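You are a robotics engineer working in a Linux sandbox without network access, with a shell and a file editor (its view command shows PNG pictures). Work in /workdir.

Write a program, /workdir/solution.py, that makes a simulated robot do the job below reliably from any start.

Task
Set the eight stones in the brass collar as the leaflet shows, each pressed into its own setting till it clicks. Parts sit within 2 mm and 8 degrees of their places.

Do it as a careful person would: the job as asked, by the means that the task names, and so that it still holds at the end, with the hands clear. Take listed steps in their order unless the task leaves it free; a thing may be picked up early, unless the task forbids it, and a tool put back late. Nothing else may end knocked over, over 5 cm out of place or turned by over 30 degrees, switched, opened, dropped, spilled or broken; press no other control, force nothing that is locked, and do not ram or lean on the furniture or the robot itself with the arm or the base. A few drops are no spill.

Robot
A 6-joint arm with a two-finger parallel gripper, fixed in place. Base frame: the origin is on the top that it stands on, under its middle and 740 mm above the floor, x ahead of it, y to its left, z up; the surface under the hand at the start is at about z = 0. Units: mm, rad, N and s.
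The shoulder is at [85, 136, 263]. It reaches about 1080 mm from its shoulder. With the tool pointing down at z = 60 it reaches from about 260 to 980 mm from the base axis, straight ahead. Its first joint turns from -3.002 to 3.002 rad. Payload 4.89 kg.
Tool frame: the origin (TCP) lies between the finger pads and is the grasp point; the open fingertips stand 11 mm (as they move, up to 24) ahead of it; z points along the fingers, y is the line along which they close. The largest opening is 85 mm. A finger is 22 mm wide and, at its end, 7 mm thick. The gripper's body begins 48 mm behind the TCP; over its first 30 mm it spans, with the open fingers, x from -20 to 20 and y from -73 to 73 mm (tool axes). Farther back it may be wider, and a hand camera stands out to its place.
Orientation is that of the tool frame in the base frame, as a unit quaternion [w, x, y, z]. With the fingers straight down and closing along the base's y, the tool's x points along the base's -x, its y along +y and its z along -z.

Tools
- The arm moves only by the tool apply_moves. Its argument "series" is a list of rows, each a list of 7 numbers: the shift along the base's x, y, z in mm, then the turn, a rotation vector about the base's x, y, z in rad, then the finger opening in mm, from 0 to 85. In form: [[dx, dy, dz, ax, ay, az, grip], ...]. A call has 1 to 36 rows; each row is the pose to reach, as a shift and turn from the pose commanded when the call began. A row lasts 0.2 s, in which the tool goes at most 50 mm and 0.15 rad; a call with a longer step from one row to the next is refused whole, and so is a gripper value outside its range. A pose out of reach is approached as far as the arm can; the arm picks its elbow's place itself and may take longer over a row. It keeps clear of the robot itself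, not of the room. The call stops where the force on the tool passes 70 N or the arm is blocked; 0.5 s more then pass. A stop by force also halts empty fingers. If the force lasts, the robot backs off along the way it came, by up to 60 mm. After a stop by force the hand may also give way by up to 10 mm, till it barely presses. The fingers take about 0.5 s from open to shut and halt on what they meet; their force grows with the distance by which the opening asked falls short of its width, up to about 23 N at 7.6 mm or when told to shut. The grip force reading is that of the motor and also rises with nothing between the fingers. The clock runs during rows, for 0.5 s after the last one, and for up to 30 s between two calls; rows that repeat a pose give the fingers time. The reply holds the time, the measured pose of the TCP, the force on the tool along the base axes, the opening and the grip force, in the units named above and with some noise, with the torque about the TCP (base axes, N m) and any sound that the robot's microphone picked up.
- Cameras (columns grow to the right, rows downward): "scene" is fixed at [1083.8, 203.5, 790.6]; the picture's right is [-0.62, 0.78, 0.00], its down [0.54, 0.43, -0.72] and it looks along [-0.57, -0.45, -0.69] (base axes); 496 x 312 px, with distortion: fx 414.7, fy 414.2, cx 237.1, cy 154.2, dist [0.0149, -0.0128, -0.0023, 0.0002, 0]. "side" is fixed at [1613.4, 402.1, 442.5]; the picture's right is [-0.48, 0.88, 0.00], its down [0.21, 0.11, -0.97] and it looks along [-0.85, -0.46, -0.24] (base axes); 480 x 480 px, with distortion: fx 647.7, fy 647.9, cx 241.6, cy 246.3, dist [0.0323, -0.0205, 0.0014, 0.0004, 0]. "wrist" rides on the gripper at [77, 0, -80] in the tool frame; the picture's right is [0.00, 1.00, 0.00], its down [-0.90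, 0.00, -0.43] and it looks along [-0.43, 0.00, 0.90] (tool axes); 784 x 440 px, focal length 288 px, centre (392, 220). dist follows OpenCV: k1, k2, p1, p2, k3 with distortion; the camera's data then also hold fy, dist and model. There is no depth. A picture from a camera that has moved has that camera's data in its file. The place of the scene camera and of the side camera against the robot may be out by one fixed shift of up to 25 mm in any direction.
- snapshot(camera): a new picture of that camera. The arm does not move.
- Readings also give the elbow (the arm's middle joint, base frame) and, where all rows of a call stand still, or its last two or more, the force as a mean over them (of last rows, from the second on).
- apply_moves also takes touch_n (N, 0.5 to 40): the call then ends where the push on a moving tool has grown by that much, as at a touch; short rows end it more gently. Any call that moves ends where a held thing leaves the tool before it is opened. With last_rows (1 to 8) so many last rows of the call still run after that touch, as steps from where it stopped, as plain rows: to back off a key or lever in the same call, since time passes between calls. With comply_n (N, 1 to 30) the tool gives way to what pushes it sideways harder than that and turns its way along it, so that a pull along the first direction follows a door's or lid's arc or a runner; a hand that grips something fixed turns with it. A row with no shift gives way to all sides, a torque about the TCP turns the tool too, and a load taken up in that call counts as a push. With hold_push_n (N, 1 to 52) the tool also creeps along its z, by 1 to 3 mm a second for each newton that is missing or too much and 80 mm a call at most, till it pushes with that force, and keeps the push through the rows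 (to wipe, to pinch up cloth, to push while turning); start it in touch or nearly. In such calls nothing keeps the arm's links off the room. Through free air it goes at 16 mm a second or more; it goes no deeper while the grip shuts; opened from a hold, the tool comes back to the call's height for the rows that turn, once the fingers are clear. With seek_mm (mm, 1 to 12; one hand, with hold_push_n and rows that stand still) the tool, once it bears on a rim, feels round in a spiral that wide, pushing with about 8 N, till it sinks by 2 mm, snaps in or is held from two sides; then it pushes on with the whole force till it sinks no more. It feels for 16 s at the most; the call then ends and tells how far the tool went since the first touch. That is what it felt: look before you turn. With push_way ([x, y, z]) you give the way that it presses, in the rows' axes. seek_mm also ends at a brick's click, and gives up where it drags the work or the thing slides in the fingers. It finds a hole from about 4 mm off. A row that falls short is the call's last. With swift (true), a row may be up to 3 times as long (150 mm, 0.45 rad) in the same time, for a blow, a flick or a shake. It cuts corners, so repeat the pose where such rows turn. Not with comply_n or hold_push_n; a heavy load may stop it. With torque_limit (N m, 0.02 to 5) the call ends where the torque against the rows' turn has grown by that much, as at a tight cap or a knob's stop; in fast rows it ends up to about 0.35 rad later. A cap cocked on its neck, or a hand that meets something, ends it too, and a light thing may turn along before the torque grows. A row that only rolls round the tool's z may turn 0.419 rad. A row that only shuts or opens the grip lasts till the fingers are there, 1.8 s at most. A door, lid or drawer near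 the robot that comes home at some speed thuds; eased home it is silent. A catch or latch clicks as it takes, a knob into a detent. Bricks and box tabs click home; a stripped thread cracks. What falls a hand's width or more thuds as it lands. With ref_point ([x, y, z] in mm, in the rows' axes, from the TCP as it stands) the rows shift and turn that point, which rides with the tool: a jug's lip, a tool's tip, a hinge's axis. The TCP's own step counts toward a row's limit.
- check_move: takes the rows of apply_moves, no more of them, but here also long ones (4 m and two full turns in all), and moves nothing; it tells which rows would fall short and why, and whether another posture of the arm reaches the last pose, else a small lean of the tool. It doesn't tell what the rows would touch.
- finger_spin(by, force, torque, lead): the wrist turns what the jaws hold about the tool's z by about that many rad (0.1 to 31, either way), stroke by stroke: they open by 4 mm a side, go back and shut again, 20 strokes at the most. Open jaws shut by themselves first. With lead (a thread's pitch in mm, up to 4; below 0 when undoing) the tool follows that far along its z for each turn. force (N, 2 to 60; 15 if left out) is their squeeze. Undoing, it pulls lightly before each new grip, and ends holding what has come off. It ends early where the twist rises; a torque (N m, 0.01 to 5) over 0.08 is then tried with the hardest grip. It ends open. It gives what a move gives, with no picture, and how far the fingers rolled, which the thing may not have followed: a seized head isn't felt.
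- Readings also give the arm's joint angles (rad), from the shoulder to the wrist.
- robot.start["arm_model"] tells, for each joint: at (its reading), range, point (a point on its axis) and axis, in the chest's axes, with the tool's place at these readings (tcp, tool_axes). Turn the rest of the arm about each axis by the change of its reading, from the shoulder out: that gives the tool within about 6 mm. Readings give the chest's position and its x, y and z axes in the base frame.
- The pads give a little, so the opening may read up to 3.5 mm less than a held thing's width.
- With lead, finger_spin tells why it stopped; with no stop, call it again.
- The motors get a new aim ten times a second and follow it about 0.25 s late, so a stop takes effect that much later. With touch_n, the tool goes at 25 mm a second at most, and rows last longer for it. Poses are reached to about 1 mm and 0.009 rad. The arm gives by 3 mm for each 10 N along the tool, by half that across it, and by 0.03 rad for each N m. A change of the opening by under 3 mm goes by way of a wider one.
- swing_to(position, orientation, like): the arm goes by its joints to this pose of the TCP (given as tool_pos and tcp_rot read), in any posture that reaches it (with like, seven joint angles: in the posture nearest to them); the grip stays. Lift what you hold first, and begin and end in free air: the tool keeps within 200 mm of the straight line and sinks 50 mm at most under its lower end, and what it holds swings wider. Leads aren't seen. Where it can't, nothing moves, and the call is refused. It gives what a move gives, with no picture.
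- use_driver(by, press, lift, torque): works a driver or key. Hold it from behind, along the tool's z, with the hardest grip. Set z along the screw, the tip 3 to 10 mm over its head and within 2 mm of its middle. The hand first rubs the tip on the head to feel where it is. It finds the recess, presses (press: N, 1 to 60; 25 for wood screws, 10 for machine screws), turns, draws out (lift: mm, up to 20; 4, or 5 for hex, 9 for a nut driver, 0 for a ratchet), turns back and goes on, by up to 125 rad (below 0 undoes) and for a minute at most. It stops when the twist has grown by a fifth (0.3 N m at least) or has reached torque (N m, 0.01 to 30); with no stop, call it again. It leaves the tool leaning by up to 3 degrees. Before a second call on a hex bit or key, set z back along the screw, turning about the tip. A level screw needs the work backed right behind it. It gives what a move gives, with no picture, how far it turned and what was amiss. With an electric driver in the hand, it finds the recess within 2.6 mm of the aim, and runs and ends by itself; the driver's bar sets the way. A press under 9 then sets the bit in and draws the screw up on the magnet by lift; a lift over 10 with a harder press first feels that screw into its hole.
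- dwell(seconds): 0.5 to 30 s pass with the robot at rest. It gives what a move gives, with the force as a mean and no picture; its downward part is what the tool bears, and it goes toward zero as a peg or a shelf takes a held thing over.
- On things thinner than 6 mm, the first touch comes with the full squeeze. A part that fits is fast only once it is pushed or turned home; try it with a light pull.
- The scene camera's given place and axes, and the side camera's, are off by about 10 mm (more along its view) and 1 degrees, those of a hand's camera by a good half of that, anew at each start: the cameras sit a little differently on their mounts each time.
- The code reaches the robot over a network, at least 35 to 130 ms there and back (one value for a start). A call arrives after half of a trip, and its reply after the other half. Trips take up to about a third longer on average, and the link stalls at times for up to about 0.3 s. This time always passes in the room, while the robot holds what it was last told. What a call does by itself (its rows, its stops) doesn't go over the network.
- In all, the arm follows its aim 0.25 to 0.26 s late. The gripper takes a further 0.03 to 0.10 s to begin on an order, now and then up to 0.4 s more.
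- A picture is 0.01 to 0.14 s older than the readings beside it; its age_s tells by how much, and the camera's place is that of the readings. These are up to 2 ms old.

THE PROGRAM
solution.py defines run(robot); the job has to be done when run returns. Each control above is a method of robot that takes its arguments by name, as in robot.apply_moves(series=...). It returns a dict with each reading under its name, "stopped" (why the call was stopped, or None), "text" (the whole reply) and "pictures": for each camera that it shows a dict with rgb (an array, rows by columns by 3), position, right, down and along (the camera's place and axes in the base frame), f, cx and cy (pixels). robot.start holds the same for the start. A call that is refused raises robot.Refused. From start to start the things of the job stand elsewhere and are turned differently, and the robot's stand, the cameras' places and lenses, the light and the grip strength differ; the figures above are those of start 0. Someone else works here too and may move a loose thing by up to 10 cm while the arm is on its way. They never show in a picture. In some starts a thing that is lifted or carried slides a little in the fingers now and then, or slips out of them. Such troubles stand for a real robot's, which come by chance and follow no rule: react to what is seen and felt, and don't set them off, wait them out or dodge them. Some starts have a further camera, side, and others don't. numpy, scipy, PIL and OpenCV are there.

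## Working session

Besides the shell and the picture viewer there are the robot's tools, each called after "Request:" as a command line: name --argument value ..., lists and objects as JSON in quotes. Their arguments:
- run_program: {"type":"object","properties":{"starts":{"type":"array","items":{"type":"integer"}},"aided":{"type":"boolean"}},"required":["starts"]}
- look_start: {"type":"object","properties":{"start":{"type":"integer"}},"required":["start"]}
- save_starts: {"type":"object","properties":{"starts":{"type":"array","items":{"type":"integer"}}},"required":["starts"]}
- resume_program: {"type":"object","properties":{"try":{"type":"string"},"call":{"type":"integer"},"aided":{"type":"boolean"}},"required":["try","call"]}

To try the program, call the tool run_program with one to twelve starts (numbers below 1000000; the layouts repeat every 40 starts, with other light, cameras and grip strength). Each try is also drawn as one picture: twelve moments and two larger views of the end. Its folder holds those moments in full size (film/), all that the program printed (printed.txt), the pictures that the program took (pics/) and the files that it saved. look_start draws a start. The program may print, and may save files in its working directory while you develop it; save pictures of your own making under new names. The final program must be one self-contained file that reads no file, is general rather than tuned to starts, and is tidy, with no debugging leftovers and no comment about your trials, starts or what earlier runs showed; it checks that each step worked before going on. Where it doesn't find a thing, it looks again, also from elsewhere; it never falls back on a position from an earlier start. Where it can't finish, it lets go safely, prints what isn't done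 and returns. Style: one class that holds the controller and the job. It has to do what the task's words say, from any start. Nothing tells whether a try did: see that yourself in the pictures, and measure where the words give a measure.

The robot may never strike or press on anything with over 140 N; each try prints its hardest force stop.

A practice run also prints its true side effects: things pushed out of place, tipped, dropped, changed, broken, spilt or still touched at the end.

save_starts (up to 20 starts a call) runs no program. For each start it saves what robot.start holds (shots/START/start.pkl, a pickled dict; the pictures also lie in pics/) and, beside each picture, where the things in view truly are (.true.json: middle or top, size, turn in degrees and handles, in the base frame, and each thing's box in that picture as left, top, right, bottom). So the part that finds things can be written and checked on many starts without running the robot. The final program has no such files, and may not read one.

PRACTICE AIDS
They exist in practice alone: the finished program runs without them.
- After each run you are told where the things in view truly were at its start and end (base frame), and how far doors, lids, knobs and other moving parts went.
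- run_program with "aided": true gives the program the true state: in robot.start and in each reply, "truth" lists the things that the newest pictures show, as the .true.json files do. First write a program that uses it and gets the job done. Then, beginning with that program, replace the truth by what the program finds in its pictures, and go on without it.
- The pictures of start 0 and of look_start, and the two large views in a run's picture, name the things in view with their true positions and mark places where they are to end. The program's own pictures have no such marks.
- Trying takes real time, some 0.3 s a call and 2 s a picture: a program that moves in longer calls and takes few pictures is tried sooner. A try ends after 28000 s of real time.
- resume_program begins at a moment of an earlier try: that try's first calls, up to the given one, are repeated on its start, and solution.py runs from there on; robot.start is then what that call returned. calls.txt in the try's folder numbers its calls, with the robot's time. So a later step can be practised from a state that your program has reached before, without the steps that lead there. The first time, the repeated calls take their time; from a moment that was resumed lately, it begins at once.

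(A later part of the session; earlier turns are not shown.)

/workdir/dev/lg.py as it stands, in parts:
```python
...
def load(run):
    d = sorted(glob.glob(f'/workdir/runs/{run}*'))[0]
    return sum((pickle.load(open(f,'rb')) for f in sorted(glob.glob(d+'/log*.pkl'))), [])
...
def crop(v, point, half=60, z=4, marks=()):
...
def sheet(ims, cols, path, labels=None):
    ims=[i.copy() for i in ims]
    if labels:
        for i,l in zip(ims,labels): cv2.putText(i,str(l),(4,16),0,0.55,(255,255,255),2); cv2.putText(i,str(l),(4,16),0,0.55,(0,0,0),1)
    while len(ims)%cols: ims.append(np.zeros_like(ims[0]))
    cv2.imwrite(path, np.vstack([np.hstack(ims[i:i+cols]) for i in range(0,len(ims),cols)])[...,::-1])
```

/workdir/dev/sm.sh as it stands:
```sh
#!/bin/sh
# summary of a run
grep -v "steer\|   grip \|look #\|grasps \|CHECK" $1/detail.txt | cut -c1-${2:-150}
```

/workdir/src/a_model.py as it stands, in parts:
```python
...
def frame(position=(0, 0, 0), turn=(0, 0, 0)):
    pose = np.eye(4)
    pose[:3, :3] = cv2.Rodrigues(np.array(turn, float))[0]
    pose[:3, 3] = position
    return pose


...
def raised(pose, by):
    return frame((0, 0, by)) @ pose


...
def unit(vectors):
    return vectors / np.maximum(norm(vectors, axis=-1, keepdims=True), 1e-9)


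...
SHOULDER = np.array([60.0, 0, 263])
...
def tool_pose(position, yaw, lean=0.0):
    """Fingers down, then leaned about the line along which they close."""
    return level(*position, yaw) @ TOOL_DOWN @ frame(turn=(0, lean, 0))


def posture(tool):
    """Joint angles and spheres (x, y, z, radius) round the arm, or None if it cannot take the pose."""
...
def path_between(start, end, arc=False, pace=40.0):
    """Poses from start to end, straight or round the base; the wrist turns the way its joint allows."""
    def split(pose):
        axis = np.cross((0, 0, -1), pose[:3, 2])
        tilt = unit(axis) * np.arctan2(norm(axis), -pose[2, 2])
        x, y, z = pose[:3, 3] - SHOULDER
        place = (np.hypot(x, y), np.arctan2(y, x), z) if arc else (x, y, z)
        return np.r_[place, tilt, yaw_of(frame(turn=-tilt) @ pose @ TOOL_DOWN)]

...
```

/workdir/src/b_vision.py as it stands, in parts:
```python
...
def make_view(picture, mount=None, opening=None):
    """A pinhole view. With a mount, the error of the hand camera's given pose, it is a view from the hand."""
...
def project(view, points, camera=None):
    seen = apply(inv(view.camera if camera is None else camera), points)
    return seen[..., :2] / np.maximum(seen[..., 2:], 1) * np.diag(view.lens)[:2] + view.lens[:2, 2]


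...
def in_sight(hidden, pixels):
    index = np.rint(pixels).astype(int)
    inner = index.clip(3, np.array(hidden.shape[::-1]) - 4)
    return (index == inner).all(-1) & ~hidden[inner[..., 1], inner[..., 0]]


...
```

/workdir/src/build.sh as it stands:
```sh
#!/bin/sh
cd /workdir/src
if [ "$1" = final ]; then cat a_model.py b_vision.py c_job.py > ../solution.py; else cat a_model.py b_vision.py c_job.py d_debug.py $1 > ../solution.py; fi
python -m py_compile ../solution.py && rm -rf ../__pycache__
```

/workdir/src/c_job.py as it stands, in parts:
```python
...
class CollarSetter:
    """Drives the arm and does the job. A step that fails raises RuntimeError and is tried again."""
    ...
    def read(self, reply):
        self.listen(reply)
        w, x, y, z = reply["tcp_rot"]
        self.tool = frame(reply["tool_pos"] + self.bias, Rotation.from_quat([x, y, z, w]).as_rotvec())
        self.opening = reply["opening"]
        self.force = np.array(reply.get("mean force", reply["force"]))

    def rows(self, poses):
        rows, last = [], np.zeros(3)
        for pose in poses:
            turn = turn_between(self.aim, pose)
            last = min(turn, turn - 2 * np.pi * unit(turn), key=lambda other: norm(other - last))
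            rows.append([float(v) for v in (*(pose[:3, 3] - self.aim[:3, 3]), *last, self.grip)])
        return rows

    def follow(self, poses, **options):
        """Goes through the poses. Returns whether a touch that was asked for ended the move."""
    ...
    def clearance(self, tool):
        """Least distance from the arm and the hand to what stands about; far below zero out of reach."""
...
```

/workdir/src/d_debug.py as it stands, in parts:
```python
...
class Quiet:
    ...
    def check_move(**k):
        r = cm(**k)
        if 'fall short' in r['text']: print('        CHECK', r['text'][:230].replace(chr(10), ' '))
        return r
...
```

```bash
cd /workdir; sh dev/sm.sh runs/019_start45 170 | grep -v "heard None stop stopped in row .: the force on the tool changed\|ASIDE" | head -150; grep CHECK runs/019_start45/detail.txt | sed 's/.*(row [0-9]*: //' | cut -c1-50 | sed 's/[0-9.]\+/N/g' | sort | uniq -c | sort -rn | head
```

```text
10 mount [-1.16 -5.29 10.37] [-5.69  0.87  0.39] collar [175.4 -531.7 16.7 yaw -45.0 tilt 0.0]
leaflet [94.7 -736.8 0.3 yaw -43.5 tilt 0.0] 215.0 [88.0 -202.0 0.0 yaw 1.5 tilt 0.0] [('lapis', [449.0, -843.0], 0.4), ('turquoise', [197.0, -721.0], 0.72), ('amber', [1
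== t=34.9 turquoise clicks 0
      MEASURE turquoise tilt 1 q 0.99 0.3s
      refit turquoise n=2 [197.0 -719.0 0.0 yaw 127.3 tilt 0.0] q 0.98 (free z 0.8 tilt 1 q 0.98) | err [ 0.   0.  -0.5] tilt 0
      refit turquoise n=3 [197.0 -718.9 0.0 yaw 127.4 tilt 0.0] q 0.98 (free z 0.6 tilt 0 q 0.98) | err [-0.   0.1 -0.5] tilt 0
   t=44.6 PICK cost 0.0 ready True cramped False lean 0 tilt 0
   t=51.1 held [-0.39 -0.   27.92] op 30.2 width 29.6
      HOLD turquoise True moved [-0.12  0.22 -0.  ] turn -0.2 q 0.74
      collar [175.4 -531.9 16.7 yaw -45.0 tilt 0.0] moved [[-0.1, -0.1], [-0.1, -0.1], [-0.1, -0.1]]
   t=61.9 heard snap stop  z 44.5 F [0.2, -0.3, 0.7] op 30.2
== t=64.8 amber clicks 1
      MEASURE amber tilt 1 q 0.84 0.7s
      refit amber n=2 [10.3 -362.6 4.0 yaw 87.7 tilt 0.0] q 0.79 (free z 3.5 tilt 1 q 0.83) | err [ 0.3  0.4 -0.5] tilt 0
      refit amber n=3 [10.3 -362.6 4.0 yaw 87.8 tilt 0.0] q 0.00 (free z 3.6 tilt 1 q 0.00) | err [  3.3 -77.6  -0.5] tilt 0
Trouble: the amber stone is no longer where it was
== t=83.9 amber clicks 1
      MEASURE amber tilt 3 q 0.83 0.8s
      refit amber n=2 [7.6 -284.8 4.0 yaw 110.5 tilt 0.0] q 0.81 (free z 3.7 tilt 2 q 0.82) | err [ 0.6  0.2 -0.5] tilt 0
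   t=94.1 NUDGE
Trouble: the amber stone is out of reach
== t=116.8 amber clicks 1
      MEASURE amber tilt 3 q 0.80 0.7s
      refit amber n=2 [7.6 -284.5 4.0 yaw 111.3 tilt 0.0] q 0.79 (free z 4.1 tilt 2 q 0.76) | err [ 0.6  0.5 -0.5] tilt 0
   t=123.6 NUDGE
Trouble: the amber stone is out of reach
== t=146.3 amber clicks 1
      MEASURE amber tilt 3 q 0.80 0.6s
      refit amber n=2 [7.3 -284.7 4.0 yaw 111.2 tilt 0.0] q 0.81 (free z 3.7 tilt 3 q 0.80) | err [ 0.3  0.3 -0.5] tilt 0
   t=153.2 NUDGE
Trouble: the amber stone is out of reach
== t=175.4 amber clicks 1
      MEASURE amber tilt 1 q 0.81 0.7s
      refit amber n=2 [7.5 -284.7 4.0 yaw 110.9 tilt 0.0] q 0.81 (free z 4.3 tilt 1 q 0.81) | err [ 0.5  0.3 -0.5] tilt 0
   t=182.4 NUDGE
Trouble: the amber stone is out of reach
== t=204.5 amber clicks 1
      MEASURE amber tilt 1 q 0.82 0.7s
      refit amber n=2 [7.4 -284.7 4.0 yaw 111.0 tilt 0.0] q 0.81 (free z 4.5 tilt 1 q 0.81) | err [ 0.4  0.3 -0.5] tilt 0
   t=211.4 NUDGE
Trouble: the amber stone is out of reach
== t=234.2 amber clicks 1
      MEASURE amber tilt 2 q 0.86 0.7s
      refit amber n=2 [7.6 -284.7 4.0 yaw 110.8 tilt 0.0] q 0.83 (free z 4.4 tilt 3 q 0.82) | err [ 0.6  0.3 -0.5] tilt 0
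   t=241.2 NUDGE
Trouble: the amber stone is out of reach
== t=264.3 amber clicks 1
      MEASURE amber tilt 3 q 0.82 0.6s
      refit amber n=2 [7.6 -284.8 4.0 yaw 111.2 tilt 0.0] q 0.81 (free z 4.2 tilt 3 q 0.79) | err [ 0.6  0.2 -0.5] tilt 0
   t=271.4 NUDGE
Trouble: the amber stone is out of reach
== t=293.6 amber clicks 1
      MEASURE amber tilt 2 q 0.79 0.7s
      refit amber n=2 [7.3 -284.7 4.0 yaw 110.8 tilt 0.0] q 0.74 (free z 3.9 tilt 2 q 0.76) | err [ 0.3  0.3 -0.5] tilt 0
   t=300.8 NUDGE
Trouble: the amber stone is out of reach
== t=324.1 amber clicks 1
      MEASURE amber tilt 1 q 0.74 tilt 155 q 0.70 4.0s
      WAY [4.] [tilt 1 z 4.2 q [0.83 0.73 0.92]] [tilt 179 z 0.9 q [0.84 0.7  0.72]] [tilt 166 z -1.0 q [0.67 0.73 0.47]] [tilt 24 z -1.4 q [0.59 0.79 0.31]]
      refit amber n=2 [7.4 -284.7 4.0 yaw 110.8 tilt 0.0] q 0.72 (free z 3.5 tilt 1 q 0.71) | err [ 0.4  0.3 -0.5] tilt 0
   t=346.1 NUDGE
Trouble: the amber stone is out of reach
== t=367.6 amber clicks 1
      MEASURE amber tilt 1 q 0.93 0.8s
      refit amber n=2 [7.4 -284.7 4.0 yaw 110.1 tilt 0.0] q 0.93 (free z 4.5 tilt 1 q 0.92) | err [ 0.4  0.3 -0.5] tilt 0
   t=376.8 NUDGE
Trouble: the amber stone is out of reach
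== t=397.8 amber clicks 1
      MEASURE amber tilt 1 q 0.90 0.8s
      refit amber n=2 [7.6 -284.7 4.0 yaw 109.8 tilt 0.0] q 0.90 (free z 4.4 tilt 1 q 0.90) | err [ 0.6  0.3 -0.5] tilt 0
   t=406.3 NUDGE
Trouble: the amber stone is out of reach
== t=427.5 amber clicks 1
      MEASURE amber tilt 2 q 0.93 0.7s
      refit amber n=2 [7.3 -284.7 4.0 yaw 109.6 tilt 0.0] q 0.90 (free z 4.1 tilt 2 q 0.90) | err [ 0.3  0.3 -0.5] tilt 0
   t=436.1 NUDGE
Trouble: the amber stone is out of reach
== t=456.7 amber clicks 1
      MEASURE amber tilt 2 q 0.91 0.6s
      refit amber n=2 [7.5 -284.8 4.0 yaw 110.1 tilt 0.0] q 0.88 (free z 4.2 tilt 1 q 0.87) | err [ 0.5  0.2 -0.5] tilt 0
   t=465.1 NUDGE
Trouble: the amber stone is out of reach
== t=485.6 amber clicks 1
      MEASURE amber tilt 1 q 0.88 0.6s
      refit amber n=2 [7.4 -284.8 4.0 yaw 110.1 tilt 0.0] q 0.89 (free z 4.5 tilt 1 q 0.88) | err [ 0.4  0.2 -0.5] tilt 0
   t=494.1 NUDGE
Trouble: the amber stone is out of reach
== t=514.4 coral clicks 1
      MEASURE coral tilt 1 q 0.98 0.1s
      refit coral n=2 [277.4 -312.8 0.0 yaw 22.8 tilt 0.0] q 0.96 (free z 0.8 tilt 1 q 0.96) | err [ 0.4  0.2 -0.5] tilt 0
      refit coral n=3 [277.3 -312.7 0.0 yaw 22.9 tilt 0.0] q 0.84 (free z 1.1 tilt 1 q 0.82) | err [ 0.3  0.3 -0.5] tilt 0
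   t=521.3 PICK cost 0.1 ready True cramped False lean 0 tilt 0
   t=528.2 held [-1.08 -0.   27.99] op 24.1 width 23.6
      HOLD coral True moved [-0.87  0.12 -0.  ] turn 0.2 q 0.80
      collar [175.4 -531.5 16.7 yaw -45.0 tilt 0.0] moved [[0.0, 0.4], [0.0, 0.4], [0.0, 0.4]]
   t=538.8 heard snap stop  z 44.6 F [0.0, 1.3, -0.4] op 24.1
== t=541.4 coral clicks 2
      MEASURE coral tilt 0 q 0.88 0.1s
      refit coral n=2 [409.3 -597.3 4.0 yaw 15.6 tilt 0.0] q 0.81 (free z 5.3 tilt 0 q 0.87) | err [ 0.3  0.7 -0.5] tilt 0
      refit coral n=3 [409.3 -597.4 4.0 yaw 15.8 tilt 0.0] q 0.81 (free z 5.4 tilt 0 q 0.87) | err [ 0.3  0.6 -0.5] tilt 0
   t=555.7 PICK cost 0.1 ready True cramped False lean 0 tilt 0
   t=564.3 held [-0.37 -0.   28.77] op 24.0 width 23.6
      HOLD coral True moved [-0.   -0.08 -0.  ] turn -0.3 q 0.74
      collar [175.9 -531.4 16.7 yaw -44.9 tilt 0.0] moved [[0.5, 0.1], [0.6, 0.1], [0.5, -0.0]]
   t=576.2 heard snap stop  z 45.5 F [1.1, 0.1, -0.1] op 24.0
== t=578.7 lapis clicks 3
      MEASURE lapis tilt 3 q 0.90 0.2s
      refit lapis n=2 [33.2 -479.4 0.0 yaw 11.3 tilt 0.0] q 0.90 (free z 0.6 tilt 4 q 0.89) | err [ 0.2  0.6 -0.5] tilt 0
      refit lapis n=3 [33.1 -479.5 0.0 yaw 11.3 tilt 0.0] q 0.81 (free z 0.9 tilt 0 q 0.86) | err [ 0.1  0.5 -0.5] tilt 0
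   t=590.1 PICK cost 12.9 ready False cramped False lean 9 tilt 0
   t=600.2 held [ 4.1   0.   27.91] op 19.9 width 19.5
      aside lean 8
== t=607.7 lapis clicks 3
      MEASURE lapis tilt 1 q 0.97 0.2s
      refit lapis n=2 [143.9 -564.4 19.2 yaw 11.3 tilt 0.0] q 0.89 (free z 21.0 tilt 1 q 0.97) | err [-0.1  0.6 -0.3] tilt 0
      refit lapis n=3 [143.9 -564.5 19.2 yaw 11.0 tilt 0.0] q 0.84 (free z 21.0 tilt 1 q 0.92) | err [-0.1  0.5 -0.3] tilt 0
   t=614.9 PICK cost 0.2 ready True cramped False lean 0 tilt 0
   t=623.6 held [-0.38 -0.   27.93] op 20.0 width 19.5
      HOLD lapis True moved [-0.1   0.22 -0.  ] turn 0.2 q 0.77
      collar [176.4 -532.1 16.7 yaw -44.8 tilt 0.0] moved [[0.4, -0.5], [0.7, -0.5], [0.4, -0.7]]
   t=646.8 heard snap stop  z 53.7 F [-1.3, -0.5, 1.8] op 0.0
   t=648.0 PRESS lapis -> True
== t=648.0 lapis clicks 4
      MEASURE lapis tilt 0 q 0.86 0.2s
      refit lapis n=2 [450.7 -843.4 0.0 yaw 36.2 tilt 0.0] q 0.87 (free z 1.1 tilt 0 q 0.86) | err [-0.3  0.6 -0.5] tilt 0
      refit lapis n=3 [450.8 -843.4 0.0 yaw 36.3 tilt 0.0] q 0.86 (free z 1.1 tilt 0 q 0.86) | err [-0.2  0.6 -0.5] tilt 0
   t=657.5 PICK cost 12.9 ready False cramped False lean 9 tilt 0
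   t=665.2 held [ 3.82  0.   28.03] op 20.1 width 19.5
      aside lean 8
== t=674.5 lapis clicks 4
      MEASURE lapis tilt 2 q 0.98 0.2s
      WAY [19.2] [tilt 2 z 20.6 q [0.76 0.98 0.96]] [tilt 178 z 17.7 q [0.86 0.94 0.71]]
      refit lapis n=2 [143.0 -563.5 19.2 yaw 35.4 tilt 0.0] q 0.93 (free z 21.2 tilt 1 q 0.98) | err [ 0.   0.5 -0.3] tilt 0
      refit lapis n=3 [143.0 -563.5 19.2 yaw 35.5 tilt 0.0] q 0.88 (free z 21.1 tilt 1 q 0.93) | err [-0.   0.5 -0.3] tilt 0
   t=684.8 PICK cost 0.2 ready True cramped False lean 0 tilt 0
   t=691.8 held [-0.16  0.   28.23] op 19.9 width 19.5
      HOLD lapis True moved [ 0.03  0.19 -0.  ] turn 0.4 q 0.81
      collar [176.8 -531.5 16.7 yaw -45.0 tilt 0.0] moved [[0.5, 0.3], [0.2, 0.4], [0.5, 0.7]]
   t=701.0 heard snap stop  z 45.1 F [-1.7, 0.5, -0.9] op 19.9
== t=704.0 jade clicks 5
      MEASURE jade tilt 1 q 0.98 0.1s
      refit jade n=2 [259.3 -802.3 0.0 yaw 4.9 tilt 0.0] q 0.98 (free z 0.8 tilt 1 q 0.98) | err [ 0.3 -0.3 -0.5] tilt 0
      refit jade n=3 [259.3 -802.3 0.0 yaw 6.4 tilt 0.0] q 0.97 (free z 0.9 tilt 1 q 0.97) | err [ 0.3 -0.3 -0.5] tilt 0
   t=712.9 PICK cost 0.1 ready True cramped False lean 0 tilt 0
   t=721.2 held [-0.02  0.   28.4 ] op 18.0 width 17.6
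      HOLD jade True moved [-0.01  0.2  -0.  ] turn 0.1 q 0.69
      collar [176.6 -531.3 16.7 yaw -45.0 tilt 0.0] moved [[-0.1, 0.2], [-0.1, 0.2], [-0.1, 0.3]]
   t=743.6 heard snap stop  z 53.5 F [0.8, 0.4, 2.2] op 0.0
   t=744.8 PRESS jade -> True
== t=744.8 jade clicks 6
  11737 the arm would meet the robot's body; short by N 
   1786 the arm would meet the robot's body; short by N
```

View /workdir/runs/019_start45/film.png

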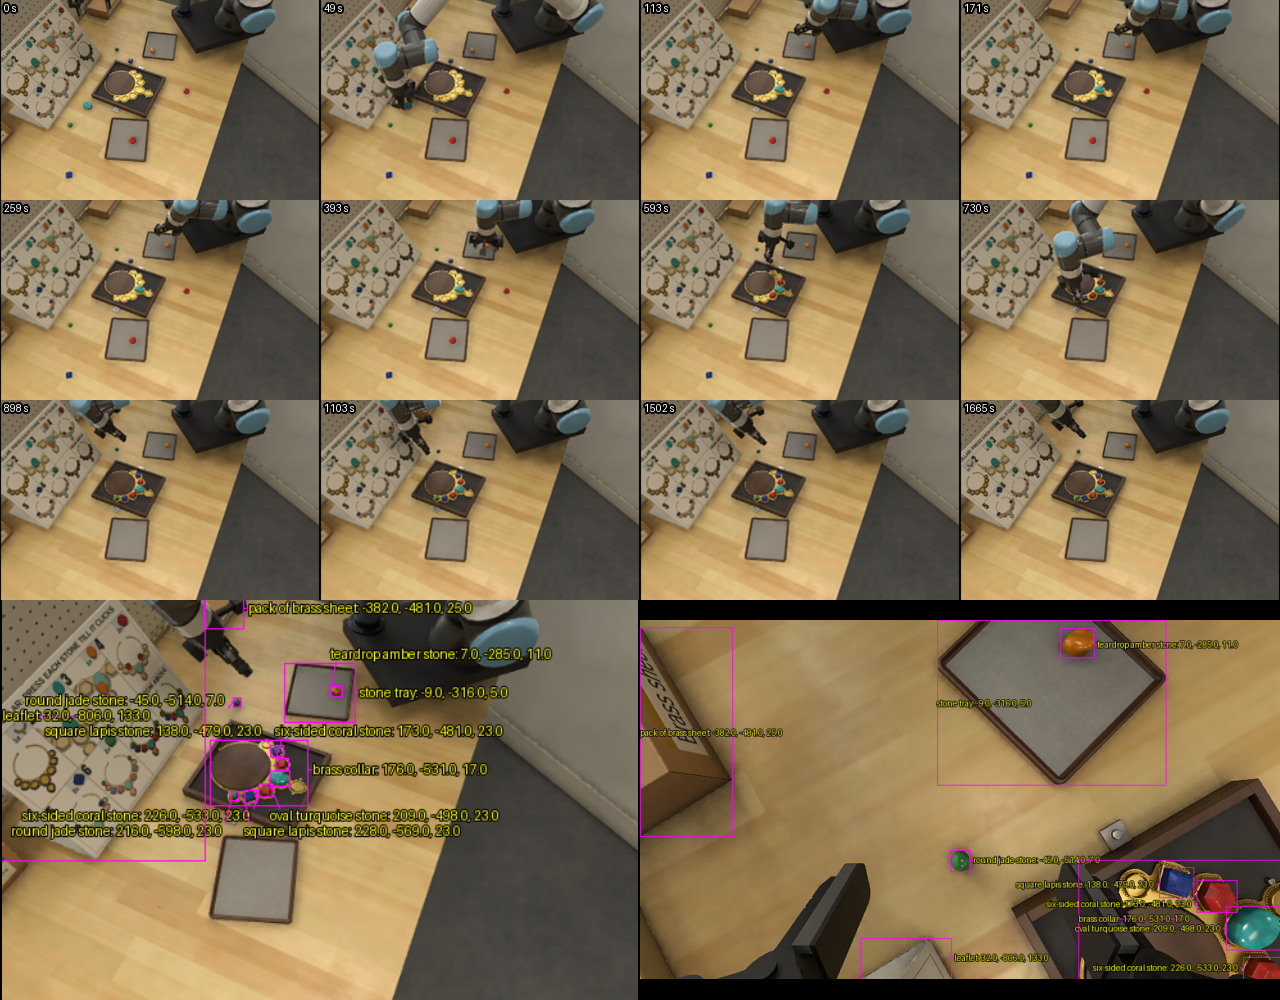

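```bash
cd /workdir; grep -n "t=744.8 jade" -A16 runs/019_start45/detail.txt | cut -c1-330; python3 - <<'E'
exec(open('/workdir/dev/lg.py').read())
ims=[];lab=[]
for k in range(40):
    s=pickle.load(open(f'shots/{k}/start.pkl','rb'))
    for n,p in s['pictures'].items():
        if n=='wrist': continue
        v=make_view(p); px=project(v,np.array([[0,-150,500.],[0,-150,100.]]))
        if in_sight(v.hand,px).all(): ims.append(cv2.resize(crop(v,(0,-100,350),170,2),(400,400))); lab.append(f"{k} {n} {np.round(p['position'])}")
print(len(ims))
sheet(ims[:12],4,'dev/o.png',lab)
E
```

```text
4573:== t=744.8 jade clicks 6
4574-        CHECK would fall short: row 6, 7 (row 6: the arm would meet the robot's body; short by 5.0 mm and 0.0 rad; no clear posture reaches the last pose from here; it does with the tool turned by [0.0, 0.262, 0.0] rad about the base axes)
4575-        CHECK would fall short: row 7 (row 7: the arm would meet the robot's body; short by 40.0 mm and 0.0 rad; no clear posture reaches the last pose from here; it does with the tool turned by [0.0, 0.262, 0.0] rad about the base axes)
4576-        CHECK would fall short: row 7, 8 (row 7: the arm would meet the robot's body; short by 6.0 mm and 0.0 rad; no clear posture reaches the last pose from here; it does with the tool turned by [0.0, 0.262, 0.0] rad about the base axes)
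4577-        CHECK would fall short: row 6, 7 (row 6: the arm would meet the robot's body; short by 30.0 mm and 0.052 rad; no clear posture reaches the last pose from here; it does with the tool turned by [0.122, 0.227, 0.0] rad about the base axes)
4578-        CHECK would fall short: row 7, 8 (row 7: the arm would meet the robot's body; short by 27.0 mm and 0.052 rad; no clear posture reaches the last pose from here; it does with the tool turned by [0.122, 0.227, 0.0] rad about the base axes)
4579-        CHECK would fall short: row 7, 8 (row 7: the arm would meet the robot's body; short by 29.0 mm and 0.052 rad; no clear posture reaches the last pose from here; it does with the tool turned by [0.122, 0.227, 0.0] rad about the base axes)
4580-        CHECK would fall short: row 6 (row 6: the arm would meet the robot's body; short by 28.0 mm and 0.052 rad; no clear posture reaches the last pose from here; it does with the tool turned by [-0.14, 0.227, 0.0] rad about the base axes)
4581-        CHECK would fall short: row 6 (row 6: the arm would meet the robot's body; short by 26.0 mm and 0.052 rad; no clear posture reaches the last pose from here; it does with the tool turned by [-0.14, 0.227, 0.0] rad about the base axes)
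4582-        CHECK would fall short: row 7 (row 7: the arm would meet the robot's body; short by 29.0 mm and 0.052 rad; no clear posture reaches the last pose from here; it does with the tool turned by [-0.14, 0.227, 0.0] rad about the base axes)
4583-        CHECK would fall short: row 6, 7, 8 (row 6: the arm would meet the robot's body; short by 21.0 mm and 0.07 rad; no clear posture reaches the last pose from here; it does with the tool turned by [0.454, 0.262, 0.0] rad about the base axe
4584-        CHECK would fall short: row 6, 7, 8 (row 6: the arm would meet the robot's body; short by 12.0 mm and 0.035 rad; no clear posture reaches the last pose from here; it does with the tool turned by [0.454, 0.262, 0.0] rad about the base ax
4585-        CHECK would fall short: row 7, 8, 9 (row 7: the arm would meet the robot's body; short by 21.0 mm and 0.07 rad; no clear posture reaches the last pose from here; it does with the tool turned by [0.454, 0.262, 0.0] rad about the base axe
4586-        CHECK would fall short: row 8 (row 8: the arm would meet the robot's body; short by 25.0 mm and 0.105 rad; no clear posture reaches the last pose from here; it does with the tool turned by [-0.07, 0.244, 0.0] rad about the base axes)
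4587-        CHECK would fall short: row 8 (row 8: the arm would meet the robot's body; short by 24.0 mm and 0.105 rad; no clear posture reaches the last pose from here; it does with the tool turned by [-0.07, 0.244, 0.0] rad about the base axes)
4588-        CHECK would fall short: row 9 (row 9: the arm would meet the robot's body; short by 25.0 mm and 0.105 rad; no clear posture reaches the last pose from here; it does with the tool turned by [-0.07, 0.244, 0.0] rad about the base axes)
4589-        CHECK would fall short: row 5, 6, 7 (row 5: the arm would meet the robot's body; short by 5.0 mm and 0.0 rad; no clear posture reaches the last pose from here; it does with the tool turned by [0.0, 0.506, -0.14] rad about the base axes)
24
```

View /workdir/dev/o.png

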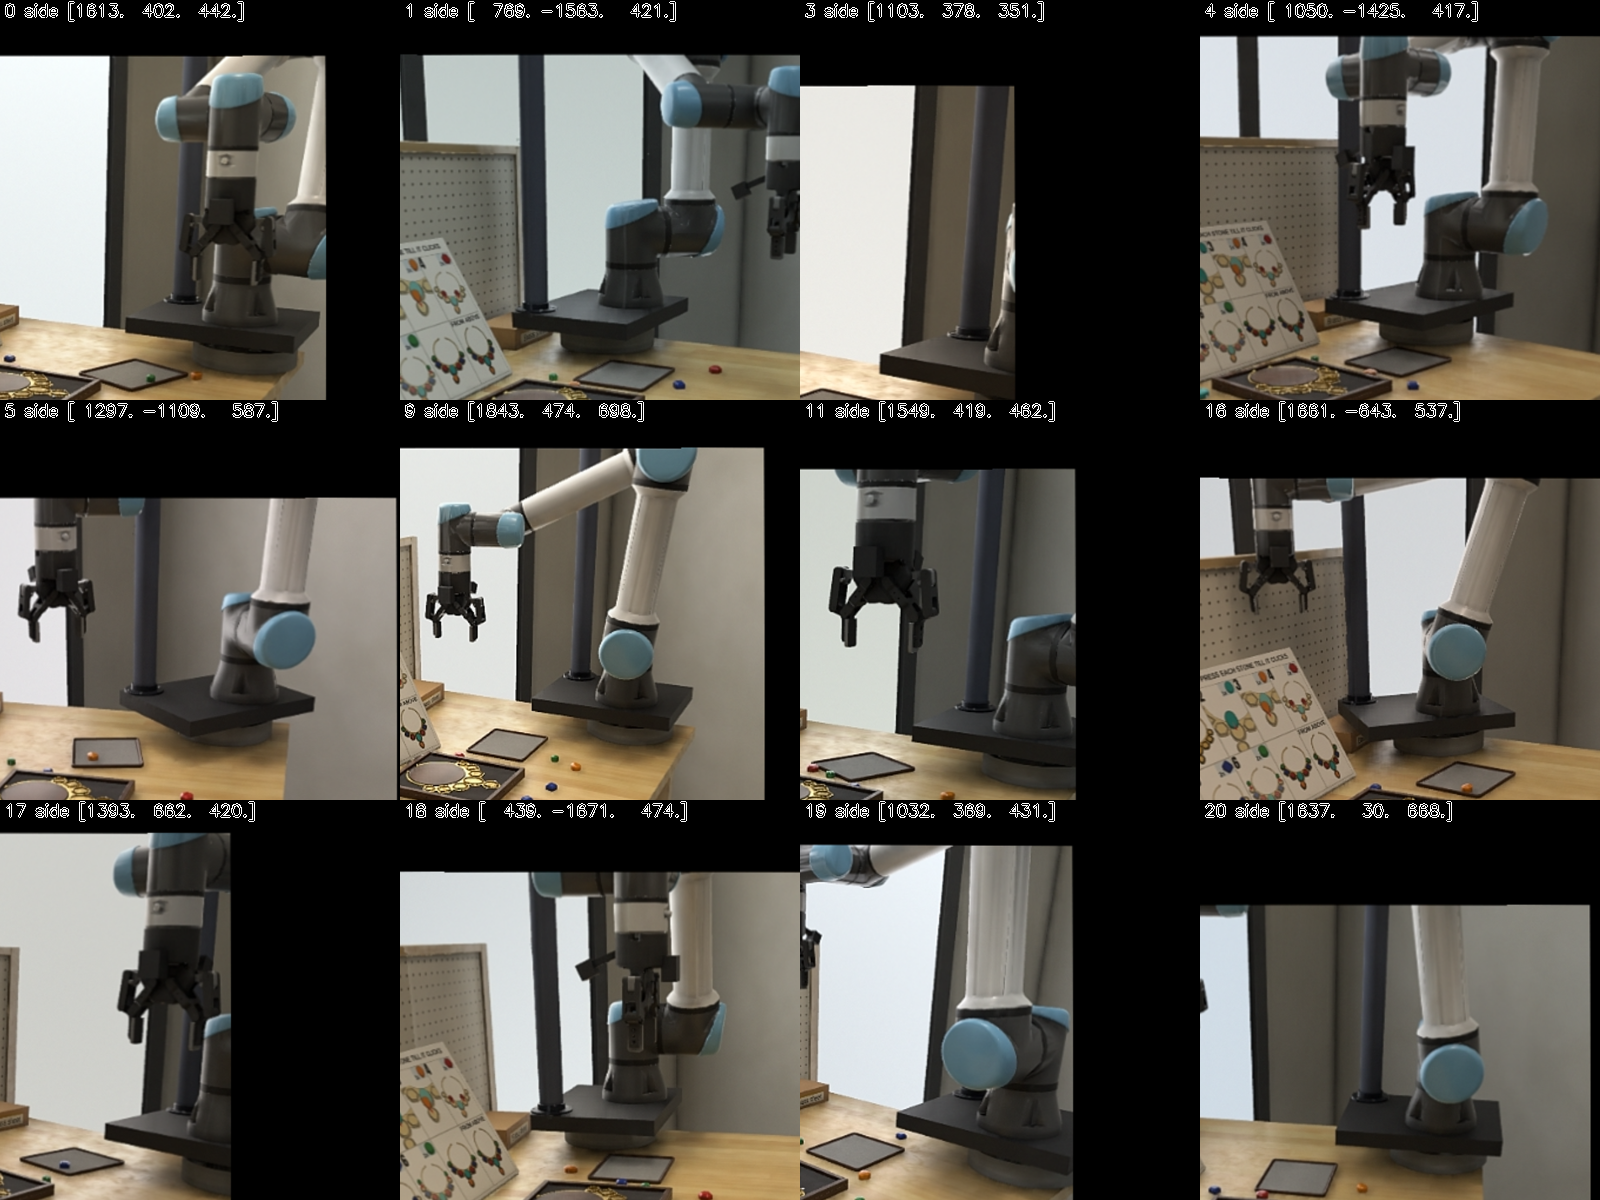

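```bash
cd /workdir; python3 - <<'E'
exec(open('/workdir/dev/lg.py').read())
np.set_printoptions(suppress=True, precision=0)
A=[];b=[]
for k,(u,w) in {0:(185,300),1:(135,305),3:(168,335),4:(150,295),5:(145,290),9:(180,275),11:(172,307),16:(158,300),18:(152,310),20:(170,297)}.items():
    v=make_view(pickle.load(open(f'shots/{k}/start.pkl','rb'))['pictures']['side'])
    c=project(v,np.array([[0,-100,350.]]))[0]; px=c+(np.array([u,w])-200)*340/400
    d=unit(v.camera[:3,:3]@inv(v.lens)@np.r_[px,1]); M=np.eye(3)-np.outer(d,d); A.append(M); b.append(M@v.camera[:3,3])
print(np.linalg.lstsq(np.vstack(A),np.concatenate(b),rcond=None)[0])
E
cat > dev/x_probe.py <<'E'

def run(robot):
    """which poses check_move allows"""
    c = CollarSetter(robot); rng = np.random.default_rng(1); out = []
    c.follow(path_between(c.aim, tool_pose((400, -330, 230), -0.7), True))
    start = c.aim
    while len(out) < 2600:
        if len(out) % 2:
            bearing, r = rng.uniform(-2.3, -1.2), rng.uniform(230, 700)
        else:
            bearing, r = rng.uniform(-2.0, 1.0), rng.uniform(110, 380)
        tool = tool_pose((60 + r * np.cos(bearing), r * np.sin(bearing), rng.choice([30, 30, 50, 80, 130])), rng.uniform(-np.pi, np.pi), rng.uniform(-0.75, 0.95))
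        if c.clearance(tool) < -15 or posture(tool)[0][0] < -2.2: continue
        far = frame(unit((tool[:3, 3] - SHOULDER) * (1, 1, 0)) * max(0, 430 - r)) @ raised(tool, 90)
        if posture(far) is None: continue
        poses = path_between(start, far, True, 200)[::-3][::-1] + [raised(tool, 30), tool]
        text = robot.check_move(series=c.rows(poses))['text']
        out.append((tool, len(poses), text))
    pickle.dump(out, open('probe.pkl', 'wb'))
    print('END', sum('fall short' in o[2] for o in out))
E
sh src/build.sh ../dev/x_probe.py
```

```text
[ -99. -172.  117.]
```

Request:
run_program --starts '[45]' --aided true

```text
start 45: the program ran to its end; ended at 180 s after 2601 calls; force stops 0; side effects: none; picture: runs/020_start45/film.png
truly, at the start (base frame, mm): oval turquoise stone middle [197.0, -719.0, 7.0], turned 127.0 degrees; teardrop amber stone middle [10.0, -363.0, 11.0], turned -93.0 degrees; six-sided coral stone middle [277.0, -313.0, 7.0], turned 23.0 degrees; six-sided coral stone middle [409.0, -598.0, 11.0], turned 135.0 degrees; square lapis stone middle [451.0, -844.0, 7.0], turned 126.0 degrees; square lapis stone middle [33.0, -480.0, 7.0], turned 11.0 degrees; round jade stone middle [259.0, -802.0, 7.0], turned -62.0 degrees; round jade stone middle [-60.0, -518.0, 7.0], turned -175.0 degrees; leaflet middle [32.0, -806.0, 133.0], turned 136.0 degrees; brass collar middle [175.0, -532.0, 17.0], turned 135.0 degrees; stone tray middle [-9.0, -316.0, 5.0], turned 151.0 degrees
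truly, at the end (base frame, mm): oval turquoise stone middle [197.0, -719.0, 7.0], turned 127.0 degrees; teardrop amber stone middle [10.0, -363.0, 11.0], turned -93.0 degrees; six-sided coral stone middle [277.0, -313.0, 7.0], turned 23.0 degrees; six-sided coral stone middle [409.0, -598.0, 11.0], turned 135.0 degrees; square lapis stone middle [451.0, -844.0, 7.0], turned 126.0 degrees; square lapis stone middle [33.0, -480.0, 7.0], turned 11.0 degrees; round jade stone middle [259.0, -802.0, 7.0], turned -62.0 degrees; round jade stone middle [-60.0, -518.0, 7.0], turned -175.0 degrees; brass collar middle [175.0, -532.0, 17.0], turned 135.0 degrees; stone tray middle [395.0, -612.0, 5.0], turned 155.0 degrees
END 738
```

```bash
cd /workdir; cat > dev/u11.py <<'E'
exec(open('/workdir/dev/lg.py').read())
import re
np.set_printoptions(suppress=True, precision=2, linewidth=200)
D=pickle.load(open('/workdir/runs/020_start45/probe.pkl','rb'))
rec=[]
for tool,n,text in D:
    m=re.search(r'fall short: row ([\d, ]+) \(row \d+: ([^;]*);',text)
    rows=[int(x) for x in m.group(1).split(',')] if m else []
    j,s=posture(tool)
    rec.append(SimpleNamespace(tool=tool,n=n,rows=rows,why=m.group(2) if m else '',j=j,s=s,bad=n in rows,text=text))
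if __name__=='__main__':
    from collections import Counter
    print(Counter((r.why,r.bad,'another' in r.text) for r in rec))
    def plot(fx,fy,xr,yr,sel=lambda r:True):
        im=np.full((500,500,3),255,np.uint8)
        for r in rec:
            if sel(r): cv2.circle(im,(int((fx(r)-xr[0])/(xr[1]-xr[0])*500),500-int((fy(r)-yr[0])/(yr[1]-yr[0])*500)),2,(255,0,0) if r.bad else (0,150,0),-1)
        return im
    ims=[plot(lambda r:r.j[0],lambda r:r.j[1],(-2.25,-1.25),(-1,1.5)),
         plot(lambda r:r.j[2],lambda r:r.j[3],(1.8,2.8),(-1,4),lambda r:r.j[0]>-1.6),
         plot(lambda r:r.tool[0,3],lambda r:r.tool[1,3],(-100,500),(-400,400),lambda r:r.j[0]>-1.6),
         plot(lambda r:r.j[4],lambda r:r.j[3],(0.4,2.8),(-1,4),lambda r:r.j[0]>-1.6),
         plot(lambda r:r.j[5],lambda r:r.j[3],(-3,3),(-1,4),lambda r:r.j[0]>-1.6),
         plot(lambda r:norm((r.tool[:3,3]-242*r.tool[:3,2]-SHOULDER)[:2]),lambda r:(r.tool[:3,3]-242*r.tool[:3,2])[2],(100,500),(100,400),lambda r:r.j[0]>-1.6)]
    sheet(ims,3,'dev/o.png',['pan/lift','elbow/w1','x/y','w2/w1','w3/w1','wrist r/z'])
E
python3 dev/u11.py
```

```text
Counter({('', False, False): 1862, ("the arm would meet the robot's body", True, False): 595, ("the arm would meet the robot's body", True, True): 100, ("the arm would meet the robot's body", False, True): 37, ('joint 6 at its end (1 is at the shoulder)', True, False): 4, ("the arm would meet the robot's body", False, False): 1, ('joint 6 at its end (1 is at the shoulder)', True, True): 1})
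```

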